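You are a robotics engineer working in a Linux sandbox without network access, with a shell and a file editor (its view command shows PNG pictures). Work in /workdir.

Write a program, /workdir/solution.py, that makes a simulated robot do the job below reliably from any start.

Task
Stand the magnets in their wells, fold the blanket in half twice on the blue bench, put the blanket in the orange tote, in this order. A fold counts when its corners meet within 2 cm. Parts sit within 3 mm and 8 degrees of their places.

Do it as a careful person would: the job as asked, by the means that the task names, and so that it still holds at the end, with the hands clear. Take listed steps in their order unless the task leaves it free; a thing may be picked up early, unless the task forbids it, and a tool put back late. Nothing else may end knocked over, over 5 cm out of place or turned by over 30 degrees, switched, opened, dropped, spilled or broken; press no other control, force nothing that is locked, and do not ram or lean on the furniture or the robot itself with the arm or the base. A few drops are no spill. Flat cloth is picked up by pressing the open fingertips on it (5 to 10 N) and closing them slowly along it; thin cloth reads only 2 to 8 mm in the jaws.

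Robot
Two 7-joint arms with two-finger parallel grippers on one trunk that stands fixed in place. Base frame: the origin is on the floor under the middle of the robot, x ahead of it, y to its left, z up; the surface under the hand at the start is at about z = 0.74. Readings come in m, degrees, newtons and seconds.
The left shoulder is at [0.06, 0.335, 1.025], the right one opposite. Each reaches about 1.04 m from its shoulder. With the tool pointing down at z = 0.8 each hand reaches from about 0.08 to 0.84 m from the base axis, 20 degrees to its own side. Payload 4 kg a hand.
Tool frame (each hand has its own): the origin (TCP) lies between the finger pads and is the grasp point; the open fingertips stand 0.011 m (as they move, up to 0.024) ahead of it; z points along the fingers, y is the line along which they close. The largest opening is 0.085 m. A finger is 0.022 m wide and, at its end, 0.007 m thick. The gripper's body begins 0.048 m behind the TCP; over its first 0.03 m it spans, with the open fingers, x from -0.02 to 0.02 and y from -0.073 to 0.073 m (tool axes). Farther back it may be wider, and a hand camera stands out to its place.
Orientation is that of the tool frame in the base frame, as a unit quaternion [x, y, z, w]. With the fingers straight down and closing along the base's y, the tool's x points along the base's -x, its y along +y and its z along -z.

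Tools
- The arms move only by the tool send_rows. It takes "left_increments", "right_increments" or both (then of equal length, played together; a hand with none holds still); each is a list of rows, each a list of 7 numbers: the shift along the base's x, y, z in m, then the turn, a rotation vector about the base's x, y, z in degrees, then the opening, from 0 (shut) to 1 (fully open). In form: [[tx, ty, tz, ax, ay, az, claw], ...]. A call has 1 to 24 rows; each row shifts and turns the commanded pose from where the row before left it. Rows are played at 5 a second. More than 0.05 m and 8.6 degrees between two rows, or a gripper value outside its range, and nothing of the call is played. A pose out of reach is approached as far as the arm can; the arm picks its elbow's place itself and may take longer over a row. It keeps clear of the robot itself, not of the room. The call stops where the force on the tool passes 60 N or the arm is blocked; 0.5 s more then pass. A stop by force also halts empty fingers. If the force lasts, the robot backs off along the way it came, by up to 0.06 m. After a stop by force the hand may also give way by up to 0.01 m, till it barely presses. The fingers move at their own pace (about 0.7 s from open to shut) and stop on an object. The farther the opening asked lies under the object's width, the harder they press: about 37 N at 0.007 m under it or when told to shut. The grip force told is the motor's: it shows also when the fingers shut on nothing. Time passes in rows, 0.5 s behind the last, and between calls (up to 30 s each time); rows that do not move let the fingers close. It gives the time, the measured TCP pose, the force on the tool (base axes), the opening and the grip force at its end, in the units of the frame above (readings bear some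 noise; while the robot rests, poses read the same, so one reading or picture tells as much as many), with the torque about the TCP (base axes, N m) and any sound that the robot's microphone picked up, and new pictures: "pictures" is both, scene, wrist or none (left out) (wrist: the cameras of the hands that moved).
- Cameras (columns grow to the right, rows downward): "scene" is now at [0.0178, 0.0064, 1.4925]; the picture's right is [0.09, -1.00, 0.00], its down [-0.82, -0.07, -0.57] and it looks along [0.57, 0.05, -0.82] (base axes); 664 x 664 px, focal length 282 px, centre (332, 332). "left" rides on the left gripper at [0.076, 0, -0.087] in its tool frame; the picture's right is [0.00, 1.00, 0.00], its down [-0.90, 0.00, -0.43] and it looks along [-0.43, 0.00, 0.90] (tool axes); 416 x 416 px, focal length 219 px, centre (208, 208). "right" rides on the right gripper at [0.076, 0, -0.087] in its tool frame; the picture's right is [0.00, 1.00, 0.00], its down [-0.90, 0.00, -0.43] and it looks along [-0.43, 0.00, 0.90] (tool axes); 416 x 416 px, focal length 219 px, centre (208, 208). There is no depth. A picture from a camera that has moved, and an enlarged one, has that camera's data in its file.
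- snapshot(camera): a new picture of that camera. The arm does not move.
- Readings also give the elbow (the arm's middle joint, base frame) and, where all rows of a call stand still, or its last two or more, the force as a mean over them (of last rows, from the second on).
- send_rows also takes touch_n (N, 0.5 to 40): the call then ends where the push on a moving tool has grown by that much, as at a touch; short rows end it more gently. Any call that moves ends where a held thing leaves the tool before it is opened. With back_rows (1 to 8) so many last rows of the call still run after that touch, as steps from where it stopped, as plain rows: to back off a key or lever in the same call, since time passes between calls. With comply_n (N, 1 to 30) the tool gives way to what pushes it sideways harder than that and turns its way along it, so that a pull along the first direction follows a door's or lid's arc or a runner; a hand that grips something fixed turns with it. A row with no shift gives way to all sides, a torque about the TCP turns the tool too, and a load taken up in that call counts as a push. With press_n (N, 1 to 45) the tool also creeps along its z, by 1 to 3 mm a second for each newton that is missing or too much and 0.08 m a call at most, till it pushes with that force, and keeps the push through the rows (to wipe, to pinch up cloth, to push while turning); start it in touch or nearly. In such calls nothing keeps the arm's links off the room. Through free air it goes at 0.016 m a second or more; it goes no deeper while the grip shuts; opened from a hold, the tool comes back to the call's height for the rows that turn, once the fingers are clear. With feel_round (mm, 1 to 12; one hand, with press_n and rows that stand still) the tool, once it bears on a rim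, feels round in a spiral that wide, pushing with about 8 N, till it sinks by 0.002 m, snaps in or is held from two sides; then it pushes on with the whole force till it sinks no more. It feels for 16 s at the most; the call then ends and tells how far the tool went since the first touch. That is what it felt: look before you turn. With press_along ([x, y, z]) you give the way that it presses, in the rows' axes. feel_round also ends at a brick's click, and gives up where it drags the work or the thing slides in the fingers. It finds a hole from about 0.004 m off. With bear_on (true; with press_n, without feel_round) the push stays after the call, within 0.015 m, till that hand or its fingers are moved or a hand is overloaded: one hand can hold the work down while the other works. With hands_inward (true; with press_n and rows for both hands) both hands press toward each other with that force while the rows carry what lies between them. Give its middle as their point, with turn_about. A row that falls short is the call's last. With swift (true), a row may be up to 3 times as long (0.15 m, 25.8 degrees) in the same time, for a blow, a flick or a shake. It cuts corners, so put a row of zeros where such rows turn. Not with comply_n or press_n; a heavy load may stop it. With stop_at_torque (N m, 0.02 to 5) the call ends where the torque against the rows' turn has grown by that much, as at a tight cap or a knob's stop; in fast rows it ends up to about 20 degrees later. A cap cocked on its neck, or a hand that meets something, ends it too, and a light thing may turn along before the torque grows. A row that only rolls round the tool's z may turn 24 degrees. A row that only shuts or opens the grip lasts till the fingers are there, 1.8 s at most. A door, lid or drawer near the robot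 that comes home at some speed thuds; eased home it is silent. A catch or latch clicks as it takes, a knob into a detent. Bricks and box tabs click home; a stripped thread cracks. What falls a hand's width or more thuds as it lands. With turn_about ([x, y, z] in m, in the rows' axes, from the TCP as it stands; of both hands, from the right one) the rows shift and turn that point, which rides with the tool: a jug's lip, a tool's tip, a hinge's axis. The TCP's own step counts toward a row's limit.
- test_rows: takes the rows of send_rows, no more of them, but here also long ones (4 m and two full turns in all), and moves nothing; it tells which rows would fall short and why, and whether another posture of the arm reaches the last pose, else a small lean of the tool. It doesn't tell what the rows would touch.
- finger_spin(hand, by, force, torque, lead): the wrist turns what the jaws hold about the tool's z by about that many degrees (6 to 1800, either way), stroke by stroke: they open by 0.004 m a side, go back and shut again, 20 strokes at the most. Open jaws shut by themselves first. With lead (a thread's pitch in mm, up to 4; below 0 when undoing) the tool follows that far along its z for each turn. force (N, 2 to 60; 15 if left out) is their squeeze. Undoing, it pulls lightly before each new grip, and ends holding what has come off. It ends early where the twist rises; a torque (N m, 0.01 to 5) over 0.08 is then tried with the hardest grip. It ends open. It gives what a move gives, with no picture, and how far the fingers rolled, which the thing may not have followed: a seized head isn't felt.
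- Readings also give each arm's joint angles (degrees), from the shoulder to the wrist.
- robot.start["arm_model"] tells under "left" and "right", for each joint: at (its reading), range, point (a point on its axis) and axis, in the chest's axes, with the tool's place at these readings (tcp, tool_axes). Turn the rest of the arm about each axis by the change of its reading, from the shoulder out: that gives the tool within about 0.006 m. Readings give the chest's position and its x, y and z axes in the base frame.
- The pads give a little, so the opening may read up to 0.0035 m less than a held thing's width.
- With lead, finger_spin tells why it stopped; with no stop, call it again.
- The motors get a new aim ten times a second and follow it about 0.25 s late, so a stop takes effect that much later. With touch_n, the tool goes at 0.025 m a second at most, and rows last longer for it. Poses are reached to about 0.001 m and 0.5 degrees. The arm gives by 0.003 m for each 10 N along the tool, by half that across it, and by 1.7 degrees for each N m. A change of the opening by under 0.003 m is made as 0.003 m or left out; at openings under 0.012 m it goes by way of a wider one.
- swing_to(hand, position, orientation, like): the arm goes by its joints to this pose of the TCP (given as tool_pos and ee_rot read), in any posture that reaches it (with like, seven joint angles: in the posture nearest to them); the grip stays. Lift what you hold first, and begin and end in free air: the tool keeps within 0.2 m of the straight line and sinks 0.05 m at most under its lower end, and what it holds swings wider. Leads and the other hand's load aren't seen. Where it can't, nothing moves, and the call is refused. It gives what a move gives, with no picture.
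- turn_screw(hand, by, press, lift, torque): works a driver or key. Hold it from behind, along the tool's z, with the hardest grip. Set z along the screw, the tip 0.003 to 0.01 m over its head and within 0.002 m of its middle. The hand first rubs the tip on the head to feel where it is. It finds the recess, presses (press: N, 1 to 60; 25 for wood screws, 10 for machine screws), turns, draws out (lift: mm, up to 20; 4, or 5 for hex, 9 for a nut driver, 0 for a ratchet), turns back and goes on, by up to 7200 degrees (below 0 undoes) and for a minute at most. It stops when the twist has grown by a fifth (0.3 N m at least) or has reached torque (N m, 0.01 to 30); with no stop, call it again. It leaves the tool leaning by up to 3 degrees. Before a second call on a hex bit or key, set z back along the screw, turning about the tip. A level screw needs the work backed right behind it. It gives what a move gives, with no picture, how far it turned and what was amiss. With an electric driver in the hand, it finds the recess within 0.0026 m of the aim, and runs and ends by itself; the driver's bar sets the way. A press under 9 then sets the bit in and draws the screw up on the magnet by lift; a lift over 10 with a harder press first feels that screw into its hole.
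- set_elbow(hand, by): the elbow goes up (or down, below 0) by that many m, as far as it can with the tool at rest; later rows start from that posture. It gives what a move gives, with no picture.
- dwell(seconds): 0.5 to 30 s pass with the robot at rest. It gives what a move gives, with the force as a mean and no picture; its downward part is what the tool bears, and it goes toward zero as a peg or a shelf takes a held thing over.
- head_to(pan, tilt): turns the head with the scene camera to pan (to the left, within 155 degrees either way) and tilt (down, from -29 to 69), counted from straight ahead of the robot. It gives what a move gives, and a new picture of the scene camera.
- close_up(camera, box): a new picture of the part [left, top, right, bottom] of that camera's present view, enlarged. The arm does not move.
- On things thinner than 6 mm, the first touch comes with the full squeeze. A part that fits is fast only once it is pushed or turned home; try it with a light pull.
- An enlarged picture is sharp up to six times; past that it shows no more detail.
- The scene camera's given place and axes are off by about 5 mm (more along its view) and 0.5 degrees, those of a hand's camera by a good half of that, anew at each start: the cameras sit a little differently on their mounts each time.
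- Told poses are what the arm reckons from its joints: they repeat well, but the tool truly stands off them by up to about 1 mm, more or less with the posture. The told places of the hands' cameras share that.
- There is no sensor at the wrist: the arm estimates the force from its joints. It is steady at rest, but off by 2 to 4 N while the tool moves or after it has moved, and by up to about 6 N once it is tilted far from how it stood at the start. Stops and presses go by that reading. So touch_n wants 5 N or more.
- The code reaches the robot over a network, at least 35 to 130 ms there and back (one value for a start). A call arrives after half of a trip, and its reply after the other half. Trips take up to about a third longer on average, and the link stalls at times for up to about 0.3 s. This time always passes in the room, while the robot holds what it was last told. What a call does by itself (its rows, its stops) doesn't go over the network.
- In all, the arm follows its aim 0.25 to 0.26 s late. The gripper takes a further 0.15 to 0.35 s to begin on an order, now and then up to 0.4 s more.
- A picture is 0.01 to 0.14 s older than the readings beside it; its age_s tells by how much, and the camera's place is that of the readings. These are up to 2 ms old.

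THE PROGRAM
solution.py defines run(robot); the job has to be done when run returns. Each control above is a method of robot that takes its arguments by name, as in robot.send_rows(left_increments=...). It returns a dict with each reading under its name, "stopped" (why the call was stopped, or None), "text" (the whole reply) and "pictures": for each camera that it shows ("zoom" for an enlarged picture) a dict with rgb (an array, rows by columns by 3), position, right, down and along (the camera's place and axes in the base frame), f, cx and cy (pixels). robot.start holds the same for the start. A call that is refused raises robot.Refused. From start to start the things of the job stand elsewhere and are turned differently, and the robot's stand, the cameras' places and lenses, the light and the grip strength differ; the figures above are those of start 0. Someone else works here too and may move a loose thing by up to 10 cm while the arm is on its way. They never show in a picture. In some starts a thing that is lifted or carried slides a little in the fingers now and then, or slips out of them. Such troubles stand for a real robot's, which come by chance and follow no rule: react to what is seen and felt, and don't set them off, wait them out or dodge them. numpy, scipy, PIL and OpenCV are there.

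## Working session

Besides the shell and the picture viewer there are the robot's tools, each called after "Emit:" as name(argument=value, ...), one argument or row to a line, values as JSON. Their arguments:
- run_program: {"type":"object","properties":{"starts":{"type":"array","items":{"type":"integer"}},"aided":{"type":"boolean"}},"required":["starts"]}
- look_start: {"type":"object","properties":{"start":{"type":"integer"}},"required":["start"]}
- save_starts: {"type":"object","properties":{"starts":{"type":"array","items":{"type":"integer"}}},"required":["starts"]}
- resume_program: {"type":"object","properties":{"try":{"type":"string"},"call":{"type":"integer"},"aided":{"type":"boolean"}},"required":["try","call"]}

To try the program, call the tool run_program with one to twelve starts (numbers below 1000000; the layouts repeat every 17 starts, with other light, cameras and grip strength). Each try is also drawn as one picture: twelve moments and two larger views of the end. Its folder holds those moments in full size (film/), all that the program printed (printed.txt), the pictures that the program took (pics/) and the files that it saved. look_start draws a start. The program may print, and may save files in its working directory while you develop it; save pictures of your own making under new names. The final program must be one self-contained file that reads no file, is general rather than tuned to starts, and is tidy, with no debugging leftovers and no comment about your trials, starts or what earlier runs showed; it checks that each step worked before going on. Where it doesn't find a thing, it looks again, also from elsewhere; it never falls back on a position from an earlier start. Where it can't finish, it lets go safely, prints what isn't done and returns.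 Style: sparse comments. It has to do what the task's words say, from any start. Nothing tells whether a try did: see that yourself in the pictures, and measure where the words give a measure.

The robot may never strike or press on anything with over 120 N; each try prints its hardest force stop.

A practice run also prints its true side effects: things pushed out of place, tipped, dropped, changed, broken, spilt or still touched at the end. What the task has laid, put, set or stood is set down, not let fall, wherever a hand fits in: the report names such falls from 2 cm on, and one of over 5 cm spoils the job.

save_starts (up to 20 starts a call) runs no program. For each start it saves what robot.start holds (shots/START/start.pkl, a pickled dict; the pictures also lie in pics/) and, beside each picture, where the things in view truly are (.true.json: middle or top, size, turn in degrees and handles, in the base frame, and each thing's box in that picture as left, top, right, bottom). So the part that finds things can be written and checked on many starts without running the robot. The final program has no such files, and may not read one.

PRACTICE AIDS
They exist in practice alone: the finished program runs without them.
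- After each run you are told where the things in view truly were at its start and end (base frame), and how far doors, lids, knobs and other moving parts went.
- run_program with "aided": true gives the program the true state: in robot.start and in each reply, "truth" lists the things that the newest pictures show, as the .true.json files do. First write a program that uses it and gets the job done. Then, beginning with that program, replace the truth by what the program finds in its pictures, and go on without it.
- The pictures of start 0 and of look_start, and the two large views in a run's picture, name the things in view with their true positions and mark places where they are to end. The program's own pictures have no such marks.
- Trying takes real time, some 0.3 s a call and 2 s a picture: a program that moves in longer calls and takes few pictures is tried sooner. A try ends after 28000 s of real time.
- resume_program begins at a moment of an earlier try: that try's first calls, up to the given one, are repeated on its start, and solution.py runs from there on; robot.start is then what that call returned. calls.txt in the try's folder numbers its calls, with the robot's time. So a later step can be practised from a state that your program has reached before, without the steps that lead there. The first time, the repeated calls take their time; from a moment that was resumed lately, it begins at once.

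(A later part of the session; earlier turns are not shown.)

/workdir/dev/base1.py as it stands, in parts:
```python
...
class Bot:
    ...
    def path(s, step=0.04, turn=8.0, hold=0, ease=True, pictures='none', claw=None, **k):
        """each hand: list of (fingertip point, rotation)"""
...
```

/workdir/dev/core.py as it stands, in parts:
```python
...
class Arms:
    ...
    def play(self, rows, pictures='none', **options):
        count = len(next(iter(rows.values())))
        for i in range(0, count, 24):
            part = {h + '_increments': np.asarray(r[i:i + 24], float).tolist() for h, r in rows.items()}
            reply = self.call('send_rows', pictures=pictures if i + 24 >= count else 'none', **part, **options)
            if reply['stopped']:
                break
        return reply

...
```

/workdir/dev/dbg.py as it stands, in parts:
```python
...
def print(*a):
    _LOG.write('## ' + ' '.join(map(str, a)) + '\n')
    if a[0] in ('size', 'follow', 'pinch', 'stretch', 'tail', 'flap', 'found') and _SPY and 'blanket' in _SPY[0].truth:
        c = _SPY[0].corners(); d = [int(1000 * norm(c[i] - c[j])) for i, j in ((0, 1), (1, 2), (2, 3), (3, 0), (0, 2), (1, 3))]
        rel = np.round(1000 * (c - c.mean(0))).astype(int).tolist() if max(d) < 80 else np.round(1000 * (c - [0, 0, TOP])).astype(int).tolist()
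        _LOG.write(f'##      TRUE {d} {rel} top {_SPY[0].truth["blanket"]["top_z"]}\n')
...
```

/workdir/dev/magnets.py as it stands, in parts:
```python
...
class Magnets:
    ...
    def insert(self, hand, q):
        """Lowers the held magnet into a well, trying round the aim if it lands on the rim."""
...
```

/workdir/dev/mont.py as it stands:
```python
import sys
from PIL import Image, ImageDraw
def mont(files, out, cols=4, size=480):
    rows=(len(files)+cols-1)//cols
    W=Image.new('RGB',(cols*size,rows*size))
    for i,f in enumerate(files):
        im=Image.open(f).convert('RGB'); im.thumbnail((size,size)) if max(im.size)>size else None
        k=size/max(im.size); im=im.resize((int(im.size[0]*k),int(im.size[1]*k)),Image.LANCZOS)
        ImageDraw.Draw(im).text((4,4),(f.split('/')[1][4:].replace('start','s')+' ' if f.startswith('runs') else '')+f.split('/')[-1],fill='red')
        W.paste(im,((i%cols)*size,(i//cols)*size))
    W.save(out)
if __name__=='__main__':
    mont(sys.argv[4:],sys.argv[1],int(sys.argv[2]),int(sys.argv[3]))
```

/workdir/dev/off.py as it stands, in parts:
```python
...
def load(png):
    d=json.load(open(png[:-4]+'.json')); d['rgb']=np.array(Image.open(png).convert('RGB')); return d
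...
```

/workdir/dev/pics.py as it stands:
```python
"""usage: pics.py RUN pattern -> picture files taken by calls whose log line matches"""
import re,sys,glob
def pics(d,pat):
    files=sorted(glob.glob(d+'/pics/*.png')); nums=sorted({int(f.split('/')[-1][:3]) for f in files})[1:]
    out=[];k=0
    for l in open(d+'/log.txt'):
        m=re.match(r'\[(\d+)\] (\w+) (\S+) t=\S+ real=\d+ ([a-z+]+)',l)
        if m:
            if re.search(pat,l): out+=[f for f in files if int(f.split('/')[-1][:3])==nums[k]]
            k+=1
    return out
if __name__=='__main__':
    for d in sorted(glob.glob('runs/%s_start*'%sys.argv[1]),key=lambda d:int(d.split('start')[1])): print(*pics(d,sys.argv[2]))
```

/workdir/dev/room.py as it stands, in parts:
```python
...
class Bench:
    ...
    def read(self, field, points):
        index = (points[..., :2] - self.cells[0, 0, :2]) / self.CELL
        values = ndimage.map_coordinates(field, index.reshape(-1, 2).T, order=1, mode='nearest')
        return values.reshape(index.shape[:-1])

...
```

View /workdir/v/a.png

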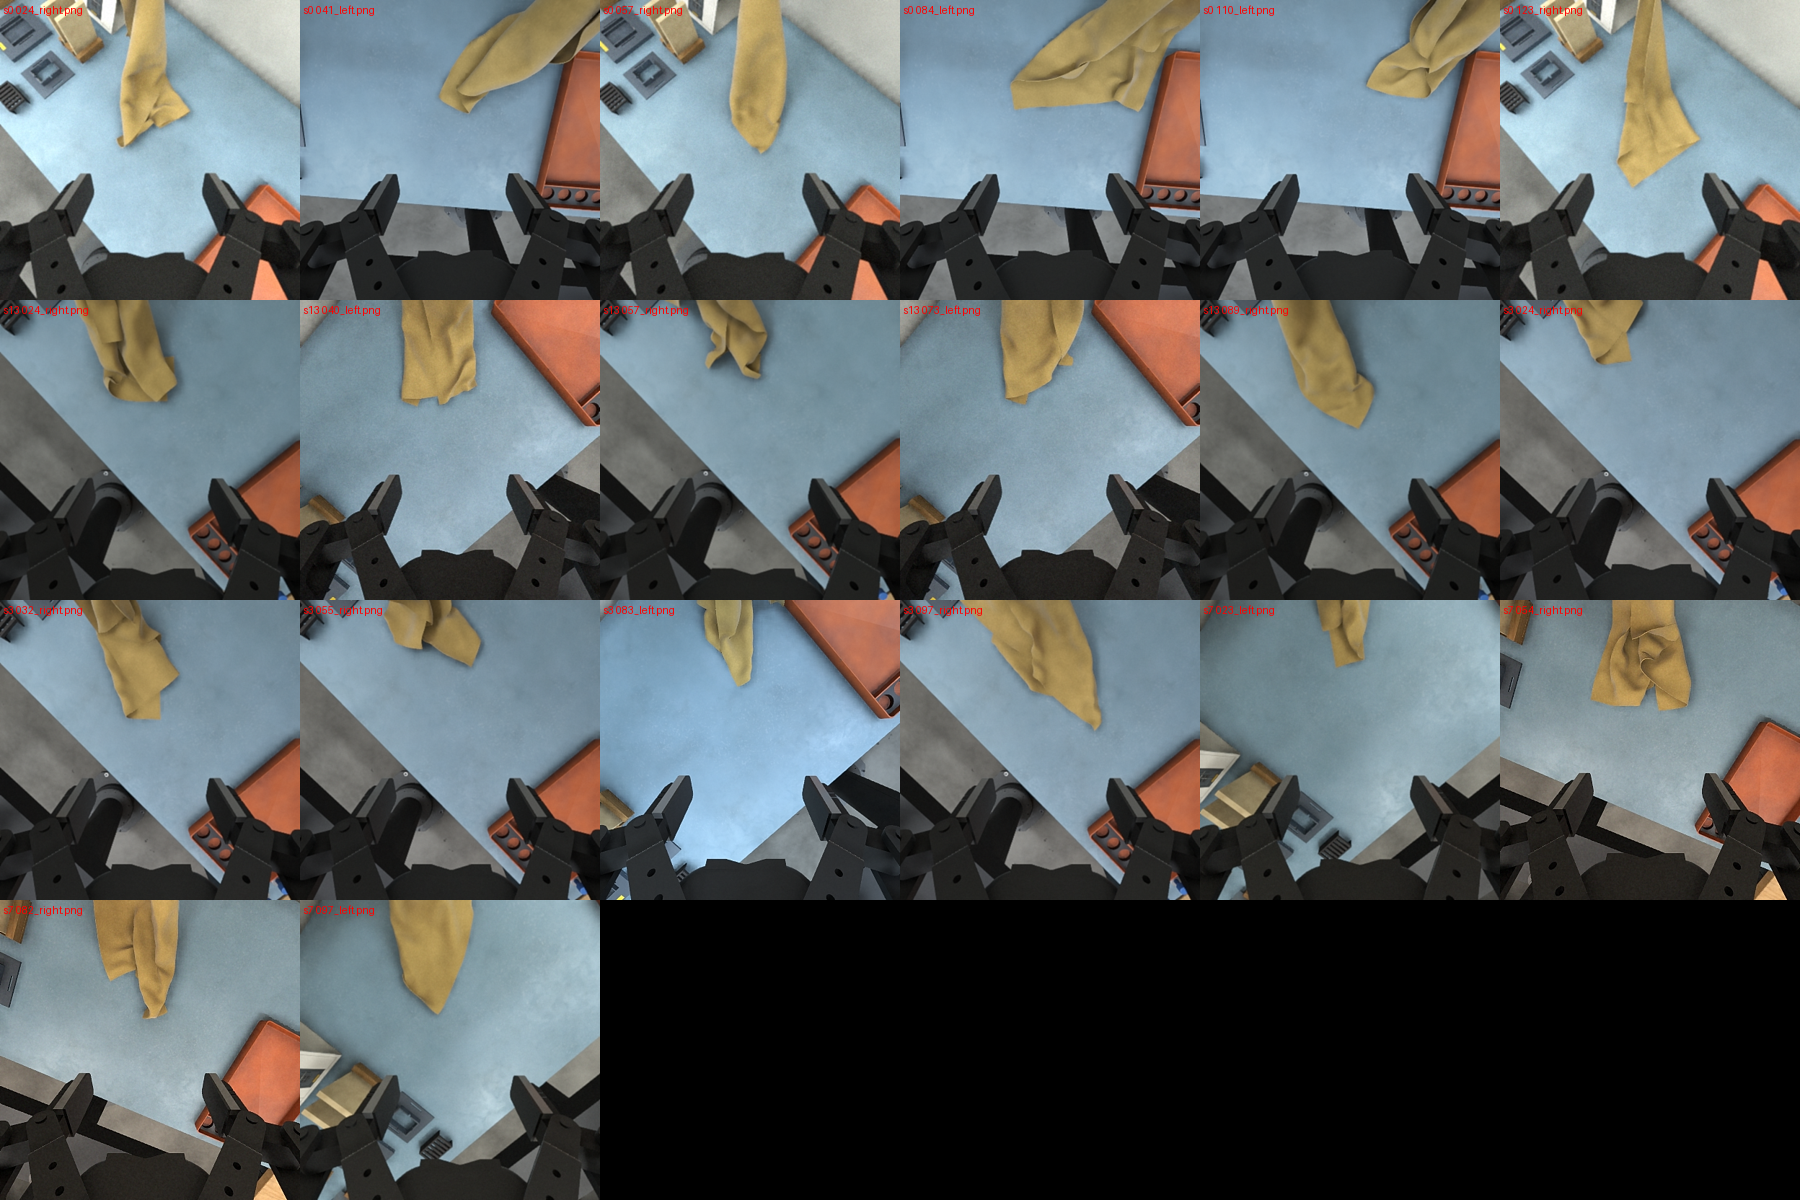

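```bash
cd /workdir && python3 - <<'E'
import json,glob
f=sorted(glob.glob('shots/9/**/*scene*.true.json',recursive=True))[0]
t=json.load(open(f))
for x in (t if isinstance(t,list) else t.get('things',t)):
    print({k:v for k,v in x.items() if k not in('box','own_corners')} if isinstance(x,dict) else x)
E
grep -E '^\[' runs/066_start9/log.txt | awk 'NR>45' | sed -E 's/ real=[0-9]+//; s/F\[[^]]*\]//g; s/send_rows //; s/gap [0-9.]+ g[0-9.]+//g' | grep -E 'follow|let_go|rise' | cut -c1-220; grep -iE 'leaflet|tote' runs/066_start9/printed.txt runs/066_start2/printed.txt | cut -c1-300 | head
```

```text
{'name': 'magnet', 'centre': [0.514, -0.682, 0.757], 'size': [0.032, 0.032, 0.035], 'yaw': -70.0, 'tilt': 0, 'foot_top_z': [0.74, 0.775]}
{'name': 'magnet', 'centre': [0.336, -0.682, 0.757], 'size': [0.032, 0.032, 0.035], 'yaw': 54.0, 'tilt': 0, 'foot_top_z': [0.74, 0.775]}
{'name': 'magnet', 'centre': [0.782, -0.639, 0.757], 'size': [0.032, 0.032, 0.035], 'yaw': -75.0, 'tilt': 0, 'foot_top_z': [0.74, 0.775]}
{'name': 'magnet', 'centre': [0.451, -0.679, 0.757], 'size': [0.032, 0.032, 0.035], 'yaw': 142.0, 'tilt': 0, 'foot_top_z': [0.74, 0.775]}
{'name': 'magnet', 'centre': [0.697, -0.604, 0.757], 'size': [0.032, 0.032, 0.035], 'yaw': -121.0, 'tilt': 0, 'foot_top_z': [0.74, 0.775]}
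{'name': 'blanket', 'centre': [0.542, -0.132, 0.761], 'corners': [[0.395, -0.163, 0.758], [0.664, -0.216, 0.763], [0.673, -0.085, 0.749], [0.39, -0.113, 0.741]], 'top_z': 0.804, 'lies_open': 0.23}
{'name': 'blue bench', 'top': [0.575, -0.016, 0.74], 'size': [1.422, 0.63], 'yaw': 90.0}
{'name': 'orange tote', 'top': [0.497, -0.515, 0.744], 'size': [0.224, 0.289], 'yaw': -90.0}
{'name': 'tote', 'centre': [0.47, -0.515, 0.756], 'size': [0.232, 0.35, 0.032], 'yaw': -90.0, 'tilt': 0, 'foot_top_z': [0.74, 0.772]}
{'name': 'fire grate', 'centre': [0.33, 0.25, 0.752], 'size': [0.052, 0.082, 0.024], 'yaw': 0.0, 'tilt': 0, 'foot_top_z': [0.74, 0.764]}
{'name': 'spool washer', 'centre': [0.51, -0.835, 0.745], 'size': [0.036, 0.036, 0.01], 'yaw': -90.0, 'tilt': 0, 'foot_top_z': [0.74, 0.75]}
{'name': 'flue top', 'centre': [0.45, 0.247, 0.75], 'size': [0.116, 0.116, 0.02], 'yaw': -90.0, 'tilt': 0, 'foot_top_z': [0.74, 0.76]}
{'name': 'firebrick liner', 'centre': [0.59, 0.224, 0.803], 'size': [0.013, 0.082, 0.114], 'yaw': -90.0, 'tilt': 0, 'foot_top_z': [0.746, 0.86]}
{'name': 'small wire spool', 'centre': [0.4, -0.878, 0.769], 'size': [0.1, 0.1, 0.058], 'yaw': -90.0, 'tilt': 0, 'foot_top_z': [0.74, 0.798]}
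{'name': 'firebrick liner', 'centre': [0.59, 0.276, 0.803], 'size': [0.013, 0.082, 0.114], 'yaw': -90.0, 'tilt': 0, 'foot_top_z': [0.746, 0.86]}
{'name': 'brake disc', 'centre': [0.51, -0.91, 0.745], 'size': [0.044, 0.044, 0.01], 'yaw': -90.0, 'tilt': 0, 'foot_top_z': [0.74, 0.75]}
[47] follow<lay_roughly<unfold t=140.4  | l [0.7058 0.1126 1.0799]   q[  1  34 -20  59  -4  62  30] | r [ 0.7045 -0.2771  1.0794]   q[-19  33 -25  61  -8  67  48]
[48] follow<lay_roughly<unfold t=145.2  | l [0.3235 0.1118 0.7751]   q[ 32  35 -14 115  16  42   2] | r [ 0.3235 -0.2753  0.7753]   q[ 16  34 -13 123  26  44  10]
[49] grip<let_go<lay_roughly<unfold t=146.8  | l [0.3235 0.1118 0.7754]   q[ 32  35 -14 115  16  42   2] | r [ 0.3244 -0.2755  0.775 ]   q[ 16  34 -13 123  26  44  10]
[50] rise<let_go<lay_roughly<unfold t=148.4  | l [0.3237 0.1109 0.8403]   q[ 30  28 -17 111  13  53   6] | r [ 0.3234 -0.2756  0.8402]   q[ 13  25 -16 120  21  55  16]
[57] follow<take_along<spread<unfold t=170.9  | l [0.2566 0.0473 1.1912]   q[ 34   7 -26  69   3 105  23] | r [ 0.2934 -0.1836  1.1914]   q[  32   -1  -10   77    9  108 -121]
[58] follow<take_along<spread<unfold t=172.3  | l [0.2564 0.0452 1.1899]   q[ 34   7 -26  69   3 105  24] | r [ 0.2875 -0.1878  1.19  ]   q[  32   -1  -10   78    9  109 -122]
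[59] follow<take_along<spread<unfold t=177.7  | l [0.7278 0.1059 0.809 ]   q[ 17  56 -12  60  21  54  50] | r [ 0.758  -0.1264  0.8088]   q[  18   58    0   55    3   54 -102]
[60] follow<take_along<spread<unfold t=179.2  | l [0.7431 0.1081 0.7751]   q[ 17  60 -11  57  21  52  50] | r [ 0.7724 -0.1251  0.7752]   q[  9  61  -7  54  -2  49 -93]
[61] grip<let_go<spread<unfold t=181.0  | l [0.743  0.1084 0.7753]   q[ 16  60 -11  57  21  52  50] | r [ 0.7727 -0.1254  0.775 ]   q[  9  61  -7  54  -2  49 -93]
[62] rise<let_go<spread<unfold t=182.6  | l [0.7428 0.1079 0.8406]   q[ 16  56 -12  54  20  59  52] | r [ 0.7733 -0.1253  0.8398]   q[  9  57  -9  51   0  56 -95]
[70] follow<take_along<spread<unfold t=209.8  | l [0.8242 0.1462 1.1895]   q[  6  35 -18  46  15  54  74] | r [ 0.8245 -0.1491  1.1906]   q[ -2  39 -41  45  35  58  66]
[71] follow<take_along<spread<unfold t=210.9  | l [0.8242 0.1458 1.1898]   q[  6  36 -18  46  15  54  74] | r [ 0.8245 -0.149   1.1901]   q[ -2  39 -41  45  35  58  66]
[72] follow<take_along<spread<unfold t=216.5  | l [0.357  0.1466 0.8154]   q[ 19  25 -17 122  14  33  43] | r [ 0.3561 -0.1496  0.8157]   q[  4  29 -38 122  31  37  27]
[73] follow<take_along<spread<unfold t=217.7  | l [0.3344 0.1459 0.7753]   q[ 22  30 -15 127  17  26  39] | r [ 0.3335 -0.1494  0.7753]   q[  9  33 -32 127  36  29  21]
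[74] grip<let_go<spread<unfold t=219.5  | l [0.3343 0.146  0.7752]   q[ 22  30 -15 127  17  25  39] | r [ 0.3333 -0.1495  0.7752]   q[  9  33 -32 127  36  29  20]
[75] rise<let_go<spread<unfold t=221.1  | l [0.3344 0.1459 0.8405]   q[ 18  21 -20 123  11  38  44] | r [ 0.3331 -0.1496  0.8401]   q[  1  25 -42 123  26  41  30]
[83] follow<take_along<spread<unfold t=249.5  | l [0.2697 0.1156 1.1906]   q[  5   5 -25  74 -15 109  54] | r [ 0.2695 -0.1785  1.1911]   q[-68  -3 -69  82 -25 112  80]
[84] follow<take_along<spread<unfold t=250.7  | l [0.2698 0.1153 1.1907]   q[  5   5 -25  74 -15 109  54] | r [ 0.2698 -0.1784  1.1911]   q[-67  -3 -69  82 -25 112  80]
[85] follow<take_along<spread<unfold t=256.1  | l [0.7366 0.1147 0.8152]   q[  7  54 -16  64  10  47  70] | r [ 0.7368 -0.1774  0.8156]   q[-16  60 -45  67  26  47  72]
[86] follow<take_along<spread<unfold t=257.3  | l [0.7587 0.1152 0.7746]   q[  8  60 -16  60  10  45  71] | r [ 0.7585 -0.1776  0.774 ]   q[-14  66 -43  64  28  45  74]
[87] grip<let_go<spread<unfold t=258.7  | l [0.7586 0.1154 0.7748]   q[  7  60 -16  60  10  45  71] | r [ 0.7588 -0.1777  0.7749]   q[-14  66 -44  64  28  45  74]
[88] rise<let_go<spread<unfold t=260.3  | l [0.7585 0.1148 0.8391]   q[  7  56 -17  56  10  52  71] | r [ 0.7587 -0.1778  0.84  ]   q[-15  61 -45  61  25  52  74]
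[89] rise<reach<view_at<overlook<inspect t=261.7  | l [0.7583 0.1148 0.8808]   q[  8  53 -17  53  10  58  71] | r [ 0.7588 -0.1782  0.8804]   q[-14  58 -46  58  24  56  74]
```

```bash
cd /workdir && python3 dev/mont.py v/a.png 4 416 runs/066_start2/pics/{055_left,072_left,072_right,075_left,080_left,081_left,086_left,095_left}.png; grep -E '^## (STAGE|SETBACK|found|spreading|hem)' runs/066_start2/log.txt | cut -c1-120 | head -30
```

```text
## found 0.0 (0.30274614691734314, 0.16789664328098297)
## STAGE rough 110.8
## found 0.0 (0.3452908992767334, 0.47018590569496155)
## hem 0.355 0.04 0.43 0.06 89.72716579131227 [0.6053 0.1128 0.74  ]
## spreading [8.5, 142.9, 5.9]
## hem 0.475 0.063 0.05 0.051 -175.20174837591503 [0.7455 0.3175 0.74  ]
## spreading [35.5, 890.8, 31.3]
## STAGE spread 148.0
## found 0.0 (0.47612518072128296, 0.35803860425949097)
## hem 0.475 0.006 0.27 0.021 -86.33221199105414 [0.6649 0.402  0.74  ]
## spreading [1120.5, 21.4, 1099.2]
## hem 0.355 0.01 0.61 0.039 2.7381459852870194 [0.4392 0.2145 0.74  ]
## spreading [29.9, 70.4, 26.1]
## hem 0.475 0.062 0.81 0.159 -266.2550729332513 [0.6537 0.0555 0.74  ]
## spreading [10.3, 37.2, 5.9]
## SETBACK the arms would meet 152.8
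## found 0.0 (0.4947282671928406, 0.5880966186523438)
## hem 0.355 0.045 0.04 0.269 3.3338518111300033 [0.4405 0.2317 0.74  ]
## spreading [34.3, 74.0, 30.1]
## SETBACK the arms would meet 163.0
## found 0.3761880940470235 (0.5281227231025696, 0.5903450846672058)
## found 0.1797085806799784 (0.4912424683570862, 0.5806879997253418)
## hem 0.355 0.064 0.66 0.291 5.622398985071754 [0.434  0.2221 0.74  ]
## spreading [32.2, 77.3, 28.1]
## SETBACK the arms would meet 175.2
## found 0.35499113998818665 (0.4966077208518982, 0.5771958827972412)
## found 0.40289256198347106 (0.5173202753067017, 0.6212303042411804)
## found 0.31382385730211815 (0.5208107829093933, 0.6562249064445496)
## SETBACK got no clear view of the blanket 182.0
## found 0.370197904540163 (0.5193184018135071, 0.6464993357658386)
```

View /workdir/v/a.png

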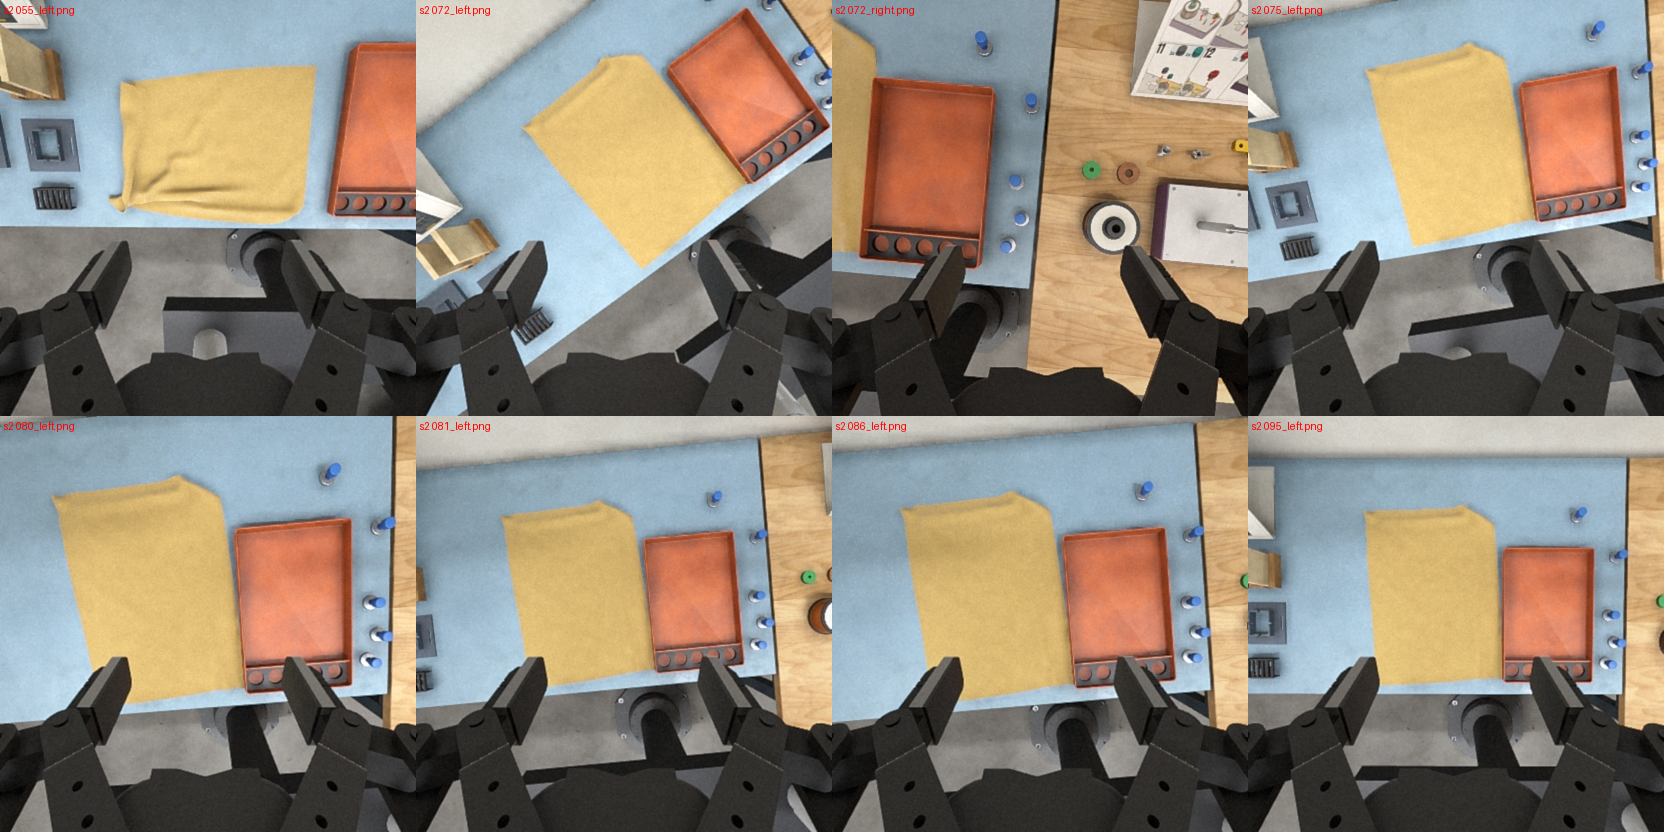

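```bash
cd /workdir && cat dev/magnets.py dev/t12.py; cat dev/chk3.py dev/off.py
```

```text
# ---------------------------------------------------------------- the magnets

KNOB, KNOB_LEVEL, WELL, WELL_DEPTH, WELL_LEVEL = 0.011, 0.029, 0.017, 0.01, 0.011
CARRY = 0.047


def knobs(view, level=KNOB_LEVEL):
    return [p for p in view.patches(view.deep_blue(), TOP + level) if 0.65 * KNOB < p.radius < 1.6 * KNOB]


def wells(view):
    red = view.r - (view.g + view.b) / 2
    floors = (view.r > 1.2 * view.g) & (red > 15) & (red > 0.45 * ndimage.maximum_filter(red, 7))
    return [p for p in view.patches(floors, TOP + WELL_LEVEL) if 0.75 * WELL < p.radius < 1.2 * WELL and p.roundness > 0.75]


def apart(a, b):
    return norm((a - b)[..., :2])


def nearest(patches, point):
    best = min(patches, key=lambda p: apart(p.middle, point), default=None)
    if best is None or apart(best.middle, point) > 0.02:
        raise Setback('a magnet or a well is not where it was seen')
    return best


def lying_way(knob):
    """The way from the stem to the knob of a magnet that lies on its side."""
    spread = knob.points - knob.middle
    along, across = np.linalg.svd(spread, full_matrices=False)[2][:2]
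    return along * np.sign((spread @ along) @ (spread @ across) ** 2)


def gripping(point, az, tilt, foot):
    """The pose in which the fingertips hold the knob of a magnet that stands at a point."""
    q = pose(at(point, TOP + foot + KNOB_LEVEL), az, tilt)
    return moved(q, 0.011 * axes(q)[2])


def peering(point, az, tilt):
    """A pose from which the hand's camera looks steeply down on a point, past the fingers."""
    q = pose(at(point, TOP + 0.075), az, np.minimum(tilt, 30))
    x, _, z = axes(q)
    slant = np.radians(np.clip(0, q[..., 4:5] - 20, q[..., 4:5] + 8))
    return moved(q, at(0.111 * z - 0.076 * x, 0) - 0.15 * np.tan(slant) * way(q[..., 3]))


class Magnets:
    def __init__(self, arms, tote):
        self.arms, self.tote = arms, tote
        self.seats = []

    def loose(self, view):
        """The magnets in view that have not been stood in a well."""
        return [p.middle for p in knobs(view) if self.tote.outside(p.middle) < 0.25
                and all(apart(p.middle, self.tote(*seat)) > 0.01 for seat in self.seats)]

    def survey(self):
        """The loose magnets and the empty wells."""
        self.tote, view = survey_tote(self.arms, self.tote)
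        seen = [p.middle for p in knobs(view, FLOOR + KNOB_LEVEL)]
        self.seats = [seat for seat in self.seats if any(apart(p, self.tote(*seat)) < 0.006 for p in seen)]
        print('survey', len(self.seats), np.array(self.loose(view)).ravel(), len(wells(view)))
        return self.loose(view), [p.middle for p in wells(view) if self.tote.outside(p.middle) < -WELL]

    def search(self):
        """Looks for loose magnets all round the tote."""
        for ahead, left in ((0.2, 0), (-0.25, 0), (0, -0.25), (0, 0.3), (0.25, -0.2), (0.25, 0.3)):
            view = self.arms.overlook(Frame(self.tote(ahead, left), self.tote.az).box(0.3, 0.3))
            loose = [p for p in self.loose(view) if self.tote.outside(p) > 0]
            if loose:
                return loose
        return []

    def foot(self, magnet):
        return FLOOR * (self.tote.outside(magnet) < 0)

    def effort(self, hand, q):
        idle = OTHER[hand]
        return (strain(hand, q) + straightness(hand, q) + (wrap(q[..., 3] - outward(hand, q)) / 250) ** 2
                + 5 * (clearance({hand: q, idle: self.arms.rest_pose(idle)}) < 0.08))

    def plan(self, magnet, well, others):
        """The hand, its tilt, and its headings at the magnet and at the well."""
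        tote, tilts = self.tote, np.arange(-25, 41, 5)
        picks = gripping(magnet, (tote.az + np.arange(0, 360, 15))[:, None], tilts, 0)
        drops = gripping(well, (tote.az + np.arange(0, 360, 90))[:, None], tilts, FLOOR)
        x, y, z = (a[..., None, :] for a in axes(picks))
        edges = np.array(list(itertools.product((-0.011, 0, 0.011), (-0.028, -0.018, 0.018, 0.028), (0, 0.02))))
        fingers = picks[..., None, :3] + edges[:, :1] * x + edges[:, 1:2] * y - edges[:, 2:] * z
        divider = abs(tote.local(fingers)[0] - tote.divider(well)) + np.maximum(tote.outside(fingers), 0)
        room = np.min([abs(tote.outside(fingers)), divider, *(apart(fingers, p) - KNOB for p in others)], 0).min(-1)
        plans = []
        for h in HANDS:
            pick_cost, drop_cost = (self.effort(h, q) + strain(h, peering(p, q[..., 3], tilts))
                                    for q, p in ((picks, magnet), (drops, well)))
            pick_cost += (np.maximum(0.012 - room, 0) / 0.008) ** 2
            drop_cost[1::2] += 0.15
            cost = pick_cost.min(0) + drop_cost.min(0) + (tilts / 45) ** 2
            i = cost.argmin()
            plans.append((cost[i], h, tilts[i], picks[pick_cost[:, i].argmin(), i, 3], drops[drop_cost[:, i].argmin(), i, 3]))
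        print('plan', min(plans))
        return min(plans)[1:]

    def calibrate(self, hand):
        for spot in (self.tote(0.1, 0.25), self.tote(0.05), self.tote(0, 0.2), self.tote(0.3, 0.2)):
            if hand not in self.arms.shift:
                self.arms.view_at(hand, easiest(hand, at(spot, TOP + 0.1) - 0.03 * way(outward(hand, spot)), tilts=(0, 70))[0])

    def carry(self, hand, *points, **options):
        self.arms.go(hand, *points, **options)
        if not self.arms.holds(hand):
            raise Setback('the magnet slipped out')

    def grasp(self, hand, q):
        """Comes down round the knob and grips it."""
        arms = self.arms
        arms.go(hand, moved(q, 0.045 * UP), moved(q, 0.028 * UP))
        arms.go(hand, q, step=0.005, ease=False, touch_n=8)
        if arms.tip(hand)[2] > q[2] + 0.011:
            raise Setback('something is in the way of the fingers')
        arms.grip([hand], 0)
        print('miss', q[:3] - arms.tip(hand), arms.gap(hand))
        if not KNOB < arms.gap(hand) < 2.4 * KNOB:
            raise Setback('missed the magnet')

    def lower(self, hand, q):
        """Comes down toward a pose until the magnet bears on something; gives the height that is left."""
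        self.carry(hand, moved(q, -0.008 * UP), step=0.0025, ease=False, touch_n=7)
        return self.arms.tip(hand)[2] - q[2]

    def bring(self, hand, q, up=0.02):
        """Carries the magnet over the tote's rim, and down to just above a pose."""
        here = self.arms.pose(hand)
        z = max(here[2], q[2] + CARRY - FLOOR)
        self.carry(hand, moved(here, (z - here[2]) * UP), moved(q, (z - q[2]) * UP), step=0.035)
        self.carry(hand, moved(q, up * UP), step=0.005, ease=False, touch_n=8)

    def set_upright(self, hand, view, magnet):
        """Lays a tipped magnet out on the tote's floor, where there is room to turn it onto its base."""
        arms, foot = self.arms, self.foot(magnet)
        knob = nearest(knobs(view, foot + KNOB), magnet)
        axis = lying_way(knob)
        flips, tilts = np.array([0, 180])[:, None, None], np.arange(0, 31, 10)[:, None]
        ways = self.tote.az + np.arange(0, 360, 15)
        spots = self.tote(0, 0, FLOOR) + 0.06 * way(ways)
        start = pose(at(knob.middle + 0.004 * axis, TOP + foot + 0.004), heading(axis) + flips, tilts)
        start[..., 2] += KNOB * np.sin(np.radians(tilts))
        rest = pose(spots, ways + flips, tilts)
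        rest[..., 2] = start[..., 2] - foot + FLOOR
        under, over = pose(spots + 0.006 * UP, ways, -25), pose(spots + 0.03 * UP, ways, 55)
        cost = sum(self.effort(hand, q) for q in (start, rest, under, over)) + (tilts / 30) ** 2
        i, j, k = np.unravel_index(cost.argmin(), cost.shape)
        print('upright', cost.min(), knob.middle, axis, start[i, j, 0], rest[i, j, k])
        arms.claw[hand] = 0.04 / STROKE
        self.grasp(hand, start[i, j, 0])
        self.bring(hand, rest[i, j, k], 0.008)
        self.lower(hand, rest[i, j, k])
        arms.grip([hand], 0.04)
        arms.rise(hand, z=TOP + 0.06)
        knob = nearest(knobs(arms.view_from(hand, peering(spots[k], ways[k], 0), rest=2), FLOOR + KNOB), spots[k])
        axis = lying_way(knob)
        self.grasp(hand, pose(at(knob.middle + 0.002 * axis, under[k, 2]), heading(axis), -25))
        self.bring(hand, over[k], 0.014)
        self.lower(hand, over[k])
        arms.grip([hand], 0.045)

    def insert(self, hand, q):
        """Lowers the held magnet into a well, trying round the aim if it lands on the rim."""
        self.bring(hand, q, WELL_DEPTH + 0.005)
        for offset in (np.zeros(3), *0.0017 * way(q[3] + np.array([0, 180, 60, 240, 120, 300]))):
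            if offset.any():
                self.carry(hand, moved(self.arms.pose(hand), 0.004 * UP), moved(q, offset + (WELL_DEPTH + 0.005) * UP))
            height = self.lower(hand, moved(q, offset))
            print('height', height, q[:3] - self.arms.tip(hand))
            if height < 0.7 * WELL_DEPTH:
                return
        raise Setback('the magnet did not go into its well')

    def move(self, magnet, well, others):
        """Looks closely at the well and at the magnet, and brings the one into the other."""
        arms, foot = self.arms, self.foot(magnet)
        hand, tilt, pick_az, drop_az = self.plan(magnet, well, others)
        self.calibrate(hand)
        arms.reach({hand: moved(peering(well, drop_az, tilt), 0.04 * UP)})
        arms.claw[hand] = (0.031 if foot else 0.036) / STROKE
        grip = None
        try:
            if well is not magnet:
                well = nearest(wells(arms.view_from(hand, peering(well, drop_az, tilt), rest=2)), well).middle
            view = arms.view_from(hand, peering(magnet, pick_az, tilt), rest=2)
            knob = nearest(knobs(view, foot + KNOB_LEVEL), magnet)
            print('knob', knob.middle, knob.radius, knob.roundness, 'well', well)
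            if knob.roundness < 0.84:
                return self.set_upright(hand, view, knob.middle)
            q = gripping(knob.middle, pick_az, tilt, foot)
            self.grasp(hand, q)
            grip = arms.pose(hand)
            ahead = (q - grip)[:3] @ way(pick_az)
            if well is magnet:
                grip = pose(self.tote(0, 0, grip[2] - TOP), pick_az, tilt)
                raise Setback('a magnet covers the last well')
            self.insert(hand, gripping(well - ahead * way(drop_az), drop_az, tilt, FLOOR + grip[2] - q[2]))
            self.seats.append(self.tote.local(well))
        except Setback as setback:
            print('setback', setback)
            if arms.holds(hand):
                grip = pose(self.tote(0, 0, 0.03), *arms.pose(hand)[3:]) if grip is None else grip
                self.bring(hand, grip, 0.012)
                self.lower(hand, moved(grip, -0.015 * UP))
        finally:
            arms.grip([hand], max(0.031, arms.gap(hand)))
            arms.rise(hand, z=TOP + 0.08)

    def stand(self):
        """Stands the magnets in the wells; tells whether all wells are full."""
        for _ in range(16):
            loose, empty = self.survey()
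            empty = empty or [p for p in loose if self.tote.outside(p) < 0]
            if self.seats and not empty:
                return True
            loose = loose or self.search()
            if not loose or not empty:
                break
            magnet = min(loose, key=self.tote.outside)
            others = [p for p in loose if p is not magnet] + [self.tote(*seat) for seat in self.seats]
            self.move(magnet, max(empty, key=lambda p: apart(p, magnet)), others)
        return False

def run(robot):
    robot = Spy(robot)
    try:
        arms = Arms(robot)
        for h in HANDS: arms.swing(h, arms.rest_pose(h))
        for h in HANDS: arms.look(h)
        m = Magnets(arms, sight_tote(arms))
        print('rough', m.tote.origin, m.tote.az, m.tote.length, m.tote.width, robot.truth.get('tote'))
        print('RESULT', m.stand())
        bench = survey_bench(arms, m.tote)
        print('bench', bench.front.az, m.tote.local(bench.front.origin), m.tote.local(bench.middle), bench.room(bench.middle), m.tote.local(bench.heap))
    except Exception:
        print(_tb.format_exc())
        arms.look('scene')
exec(open('/workdir/dev/off.py').read()); exec(open('/workdir/dev/resume.py').read())
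np.set_printoptions(precision=3,suppress=True,linewidth=200,legacy='1.25')
class R: start={}
def setup(s):
    T={t['name']:t for t in truth(s%17)}['tote']
    arms,bench=resumed(R,T['centre'][:2],wrap(T['yaw']+90.0)); return arms,bench
if __name__=='__main__':
  for f,s in (('062_start0/pics/084_left',0),('062_start0/pics/101_left',0),('062_start15/pics/064_left',15),('060_start15/pics/084_left',15),('060_start2/pics/077_left',2)):
    arms,bench=setup(s); b=Blanket(arms,bench,0.0275); print('==',f)
    o=Outline(balanced(load('runs/'+f+'.png')),bench,bench.tote(0,0.4))
    print('hidden',(~o.view.unscreened(o.rim)).mean())
    try: print(b.flat_corners(o))
    except Setback as e: print(e)
    for bl,*hem in o.hems():
        t=time.time(); p=b.layout.plan_spread(*hem); print('  blemish',bl,'cost',p[0],'%.1fs'%(time.time()-t), bench.tote.local(p[3].mean(0)))
  for s in (2,3,4,15,1,7,9):
    arms,bench=setup(s); tote=bench.tote
    for name,pts in (('tote',tote.shifted(0,RIM).box(0.42,0.3)),('heap',Frame(tote(0.03,0.42),tote.az).box(0.4,0.4)),('rough',Frame(tote(0,0.4),tote.az).box(SHORT+.06,LONG+.06)),('sheet',Frame(tote(0.06,0.33),tote.az).box(LONG+.06,SHORT+.06)),('half',Frame(tote(-0.06,0.33),tote.az).box(LONG/2+.08,SHORT+.08)),('packet',Frame(tote(-0.06,0.27),tote.az).box(LONG/2+.08,SHORT/2+.08))):
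        t=time.time(); o={h:sightings(h,pts) for h in HANDS}; h=min(o,key=lambda h:o[h][1].min()); q=o[h][0][o[h][1].argmin()]
        x,y,z=axes(q); rays=pts-(q[:3]+0.076*x-0.111*z); d=rays@(0.9*z-0.43*x); a,b_=screened(rays@y/d,rays@(-0.9*x-0.43*z)/d)
        print(s,name,h,'cost %.1f'%o[h][1].min(),'up %.2f'%(q[2]-TOP),'back %.2f'%apart(q[:3],pts.mean(0)),'turn %d tilt %d'%(wrap(q[3]-outward(h,pts.mean(0))),q[4]),'strain %.1f'%strain(h,q),'out %.2f shade %.2f/%d'%(a.max(),b_.max(),(b_>0).sum()),'%.2fs'%(time.time()-t))
import sys, json, time, pickle, glob
exec(''.join(open(f'/workdir/dev/{f}.py').read() for f in ('core','room','magnets','cloth')))
from PIL import Image
np.set_printoptions(precision=4,suppress=True,linewidth=200,legacy='1.25')
def start(s): return pickle.load(open(f'/workdir/shots/{s}/start.pkl','rb'))
def truth(s,cam='scene'):
    d=json.load(open(f'/workdir/shots/{s}/pics/000_{cam}.true.json')); return d if isinstance(d,list) else d['things']
def load(png):
    d=json.load(open(png[:-4]+'.json')); d['rgb']=np.array(Image.open(png).convert('RGB')); return d
def balanced(p): return View(p, View(p).white_balance())
def tool_of(p, hand='right'):
    S=start(0); q=S['pictures'][hand]; R0=Rotation.from_quat(S[hand+'_ee_rot']).as_matrix()
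    A0=np.array([q['right'],q['down'],q['along']]); A=np.array([p['right'],p['down'],p['along']])
    R=A.T@A0@R0; off=R0.T@(np.array(q['position'])-S[hand+'_tool_pos'])
    return np.array(p['position'])-R@off, Rotation.from_matrix(R)
def calibrated(run, hand='right'):
    fs=sorted(glob.glob(f'{run}/pics/*_{hand}.png'))[1:]
    gain=View(load(fs[0])).white_balance(); sh=[]
    for f in fs:
        p=load(f); x=View(p).mount_error(*tool_of(p,hand),0.0852)
        if x is not None: sh.append(x)
    return fs,gain,np.array(sh)
```

```bash
cd /workdir && cat > /tmp/c.py <<'E'
import sys,re,json,glob; sys.path.insert(0,'dev')
from pics import pics
exec(open('dev/core.py').read())
from PIL import Image
for d in sorted(glob.glob('runs/066_start*')):
    gains={}
    for l in open(d+'/log.txt'):
        m=re.match(r'## shift (\w+) .*\[([^\]]*)\]\s*$',l)
        if m: gains[m[1]]=np.array(m[2].split(),float)
    lo=[];hi=[]
    for f in pics(d,'inspect<find')[:12]:
        h=f.split('_')[-1][:-4]
        rgb=np.array(Image.open(f).convert('RGB')); s=cv2.GaussianBlur(rgb.astype(np.float32),(0,0),.8)*gains[h]+2
        r,g,b=np.moveaxis(s,-1,0); warm=(r-b)/(r+b)>0.06; gr=g/r
        tote=ndimage.binary_erosion(ndimage.binary_fill_holes(warm&(gr<0.62)&(r>80)),iterations=3)&warm&(r>90)
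        lab,n=ndimage.label(ndimage.binary_opening(warm&(gr>0.72)&(b<0.7*g),iterations=3))
        if n:
            big=lab==np.bincount(lab.ravel())[1:].argmax()+1
            if big.sum()>8000: hi.append(np.percentile(gr[ndimage.binary_erosion(big,iterations=2)],[0.5,50]).tolist()+np.percentile((b/g)[ndimage.binary_erosion(big,iterations=2)],[50,99.5]).tolist())
        if tote.sum()>3000: lo.append(np.percentile(gr[tote],[50,99]).tolist()+np.percentile((b/g)[tote],[1,50]).tolist())
    print(d[5:],gains['left'].round(2),'cloth g/r lo,med b/g med,hi',np.min(hi,0).round(2) if hi else None,np.max(hi,0).round(2) if hi else None,'tote',np.min(lo,0).round(2) if lo else None,np.max(lo,0).round(2) if lo else None)
E
python3 /tmp/c.py
```

```text
066_start0 [1.01 1.   0.97] cloth g/r lo,med b/g med,hi None None tote [0.57 0.61 0.54 0.69] [0.59 0.61 0.64 0.71]
066_start1 [1.03 1.   0.99] cloth g/r lo,med b/g med,hi [0.79 0.86 0.61 0.63] [0.85 0.86 0.65 0.68] tote [0.57 0.61 0.52 0.73] [0.6  0.67 0.62 0.78]
066_start12 [0.98 1.   0.99] cloth g/r lo,med b/g med,hi [0.84 0.88 0.63 0.64] [0.87 0.88 0.67 0.7 ] tote [0.59 0.62 0.57 0.72] [0.61 0.64 0.59 0.74]
066_start13 [0.98 1.   1.01] cloth g/r lo,med b/g med,hi [0.81 0.86 0.62 0.66] [0.85 0.86 0.64 0.69] tote [0.54 0.58 0.51 0.68] [0.58 0.63 0.6  0.74]
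066_start14 [0.95 1.   1.03] cloth g/r lo,med b/g med,hi [0.77 0.82 0.61 0.65] [0.86 0.87 0.68 0.7 ] tote [0.54 0.58 0.49 0.66] [0.57 0.62 0.59 0.71]
066_start15 [0.94 1.   1.03] cloth g/r lo,med b/g med,hi [0.82 0.88 0.62 0.65] [0.87 0.88 0.65 0.69] tote [0.56 0.61 0.51 0.67] [0.6  0.63 0.58 0.73]
066_start2 [0.96 1.   1.01] cloth g/r lo,med b/g med,hi [0.85 0.88 0.63 0.66] [0.87 0.89 0.64 0.69] tote [0.55 0.59 0.44 0.67] [0.6  0.63 0.56 0.73]
066_start3 [1.06 1.   0.94] cloth g/r lo,med b/g med,hi [0.83 0.87 0.63 0.65] [0.83 0.87 0.63 0.65] tote [0.56 0.59 0.52 0.68] [0.58 0.63 0.64 0.73]
066_start4 [0.95 1.   0.99] cloth g/r lo,med b/g med,hi [0.85 0.87 0.62 0.63] [0.86 0.87 0.62 0.66] tote [0.59 0.61 0.43 0.72] [0.61 0.65 0.56 0.77]
066_start5 [0.98 1.   1.01] cloth g/r lo,med b/g med,hi [0.81 0.87 0.62 0.64] [0.86 0.88 0.64 0.68] tote [0.59 0.62 0.53 0.7 ] [0.6  0.66 0.57 0.75]
066_start7 [0.98 1.   1.04] cloth g/r lo,med b/g med,hi [0.77 0.85 0.6  0.67] [0.77 0.85 0.6  0.67] tote [0.57 0.62 0.55 0.72] [0.57 0.62 0.55 0.72]
066_start9 [1.06 1.   0.97] cloth g/r lo,med b/g med,hi [0.83 0.86 0.63 0.64] [0.87 0.88 0.65 0.69] tote [0.6  0.62 0.57 0.74] [0.6  0.63 0.62 0.74]
```

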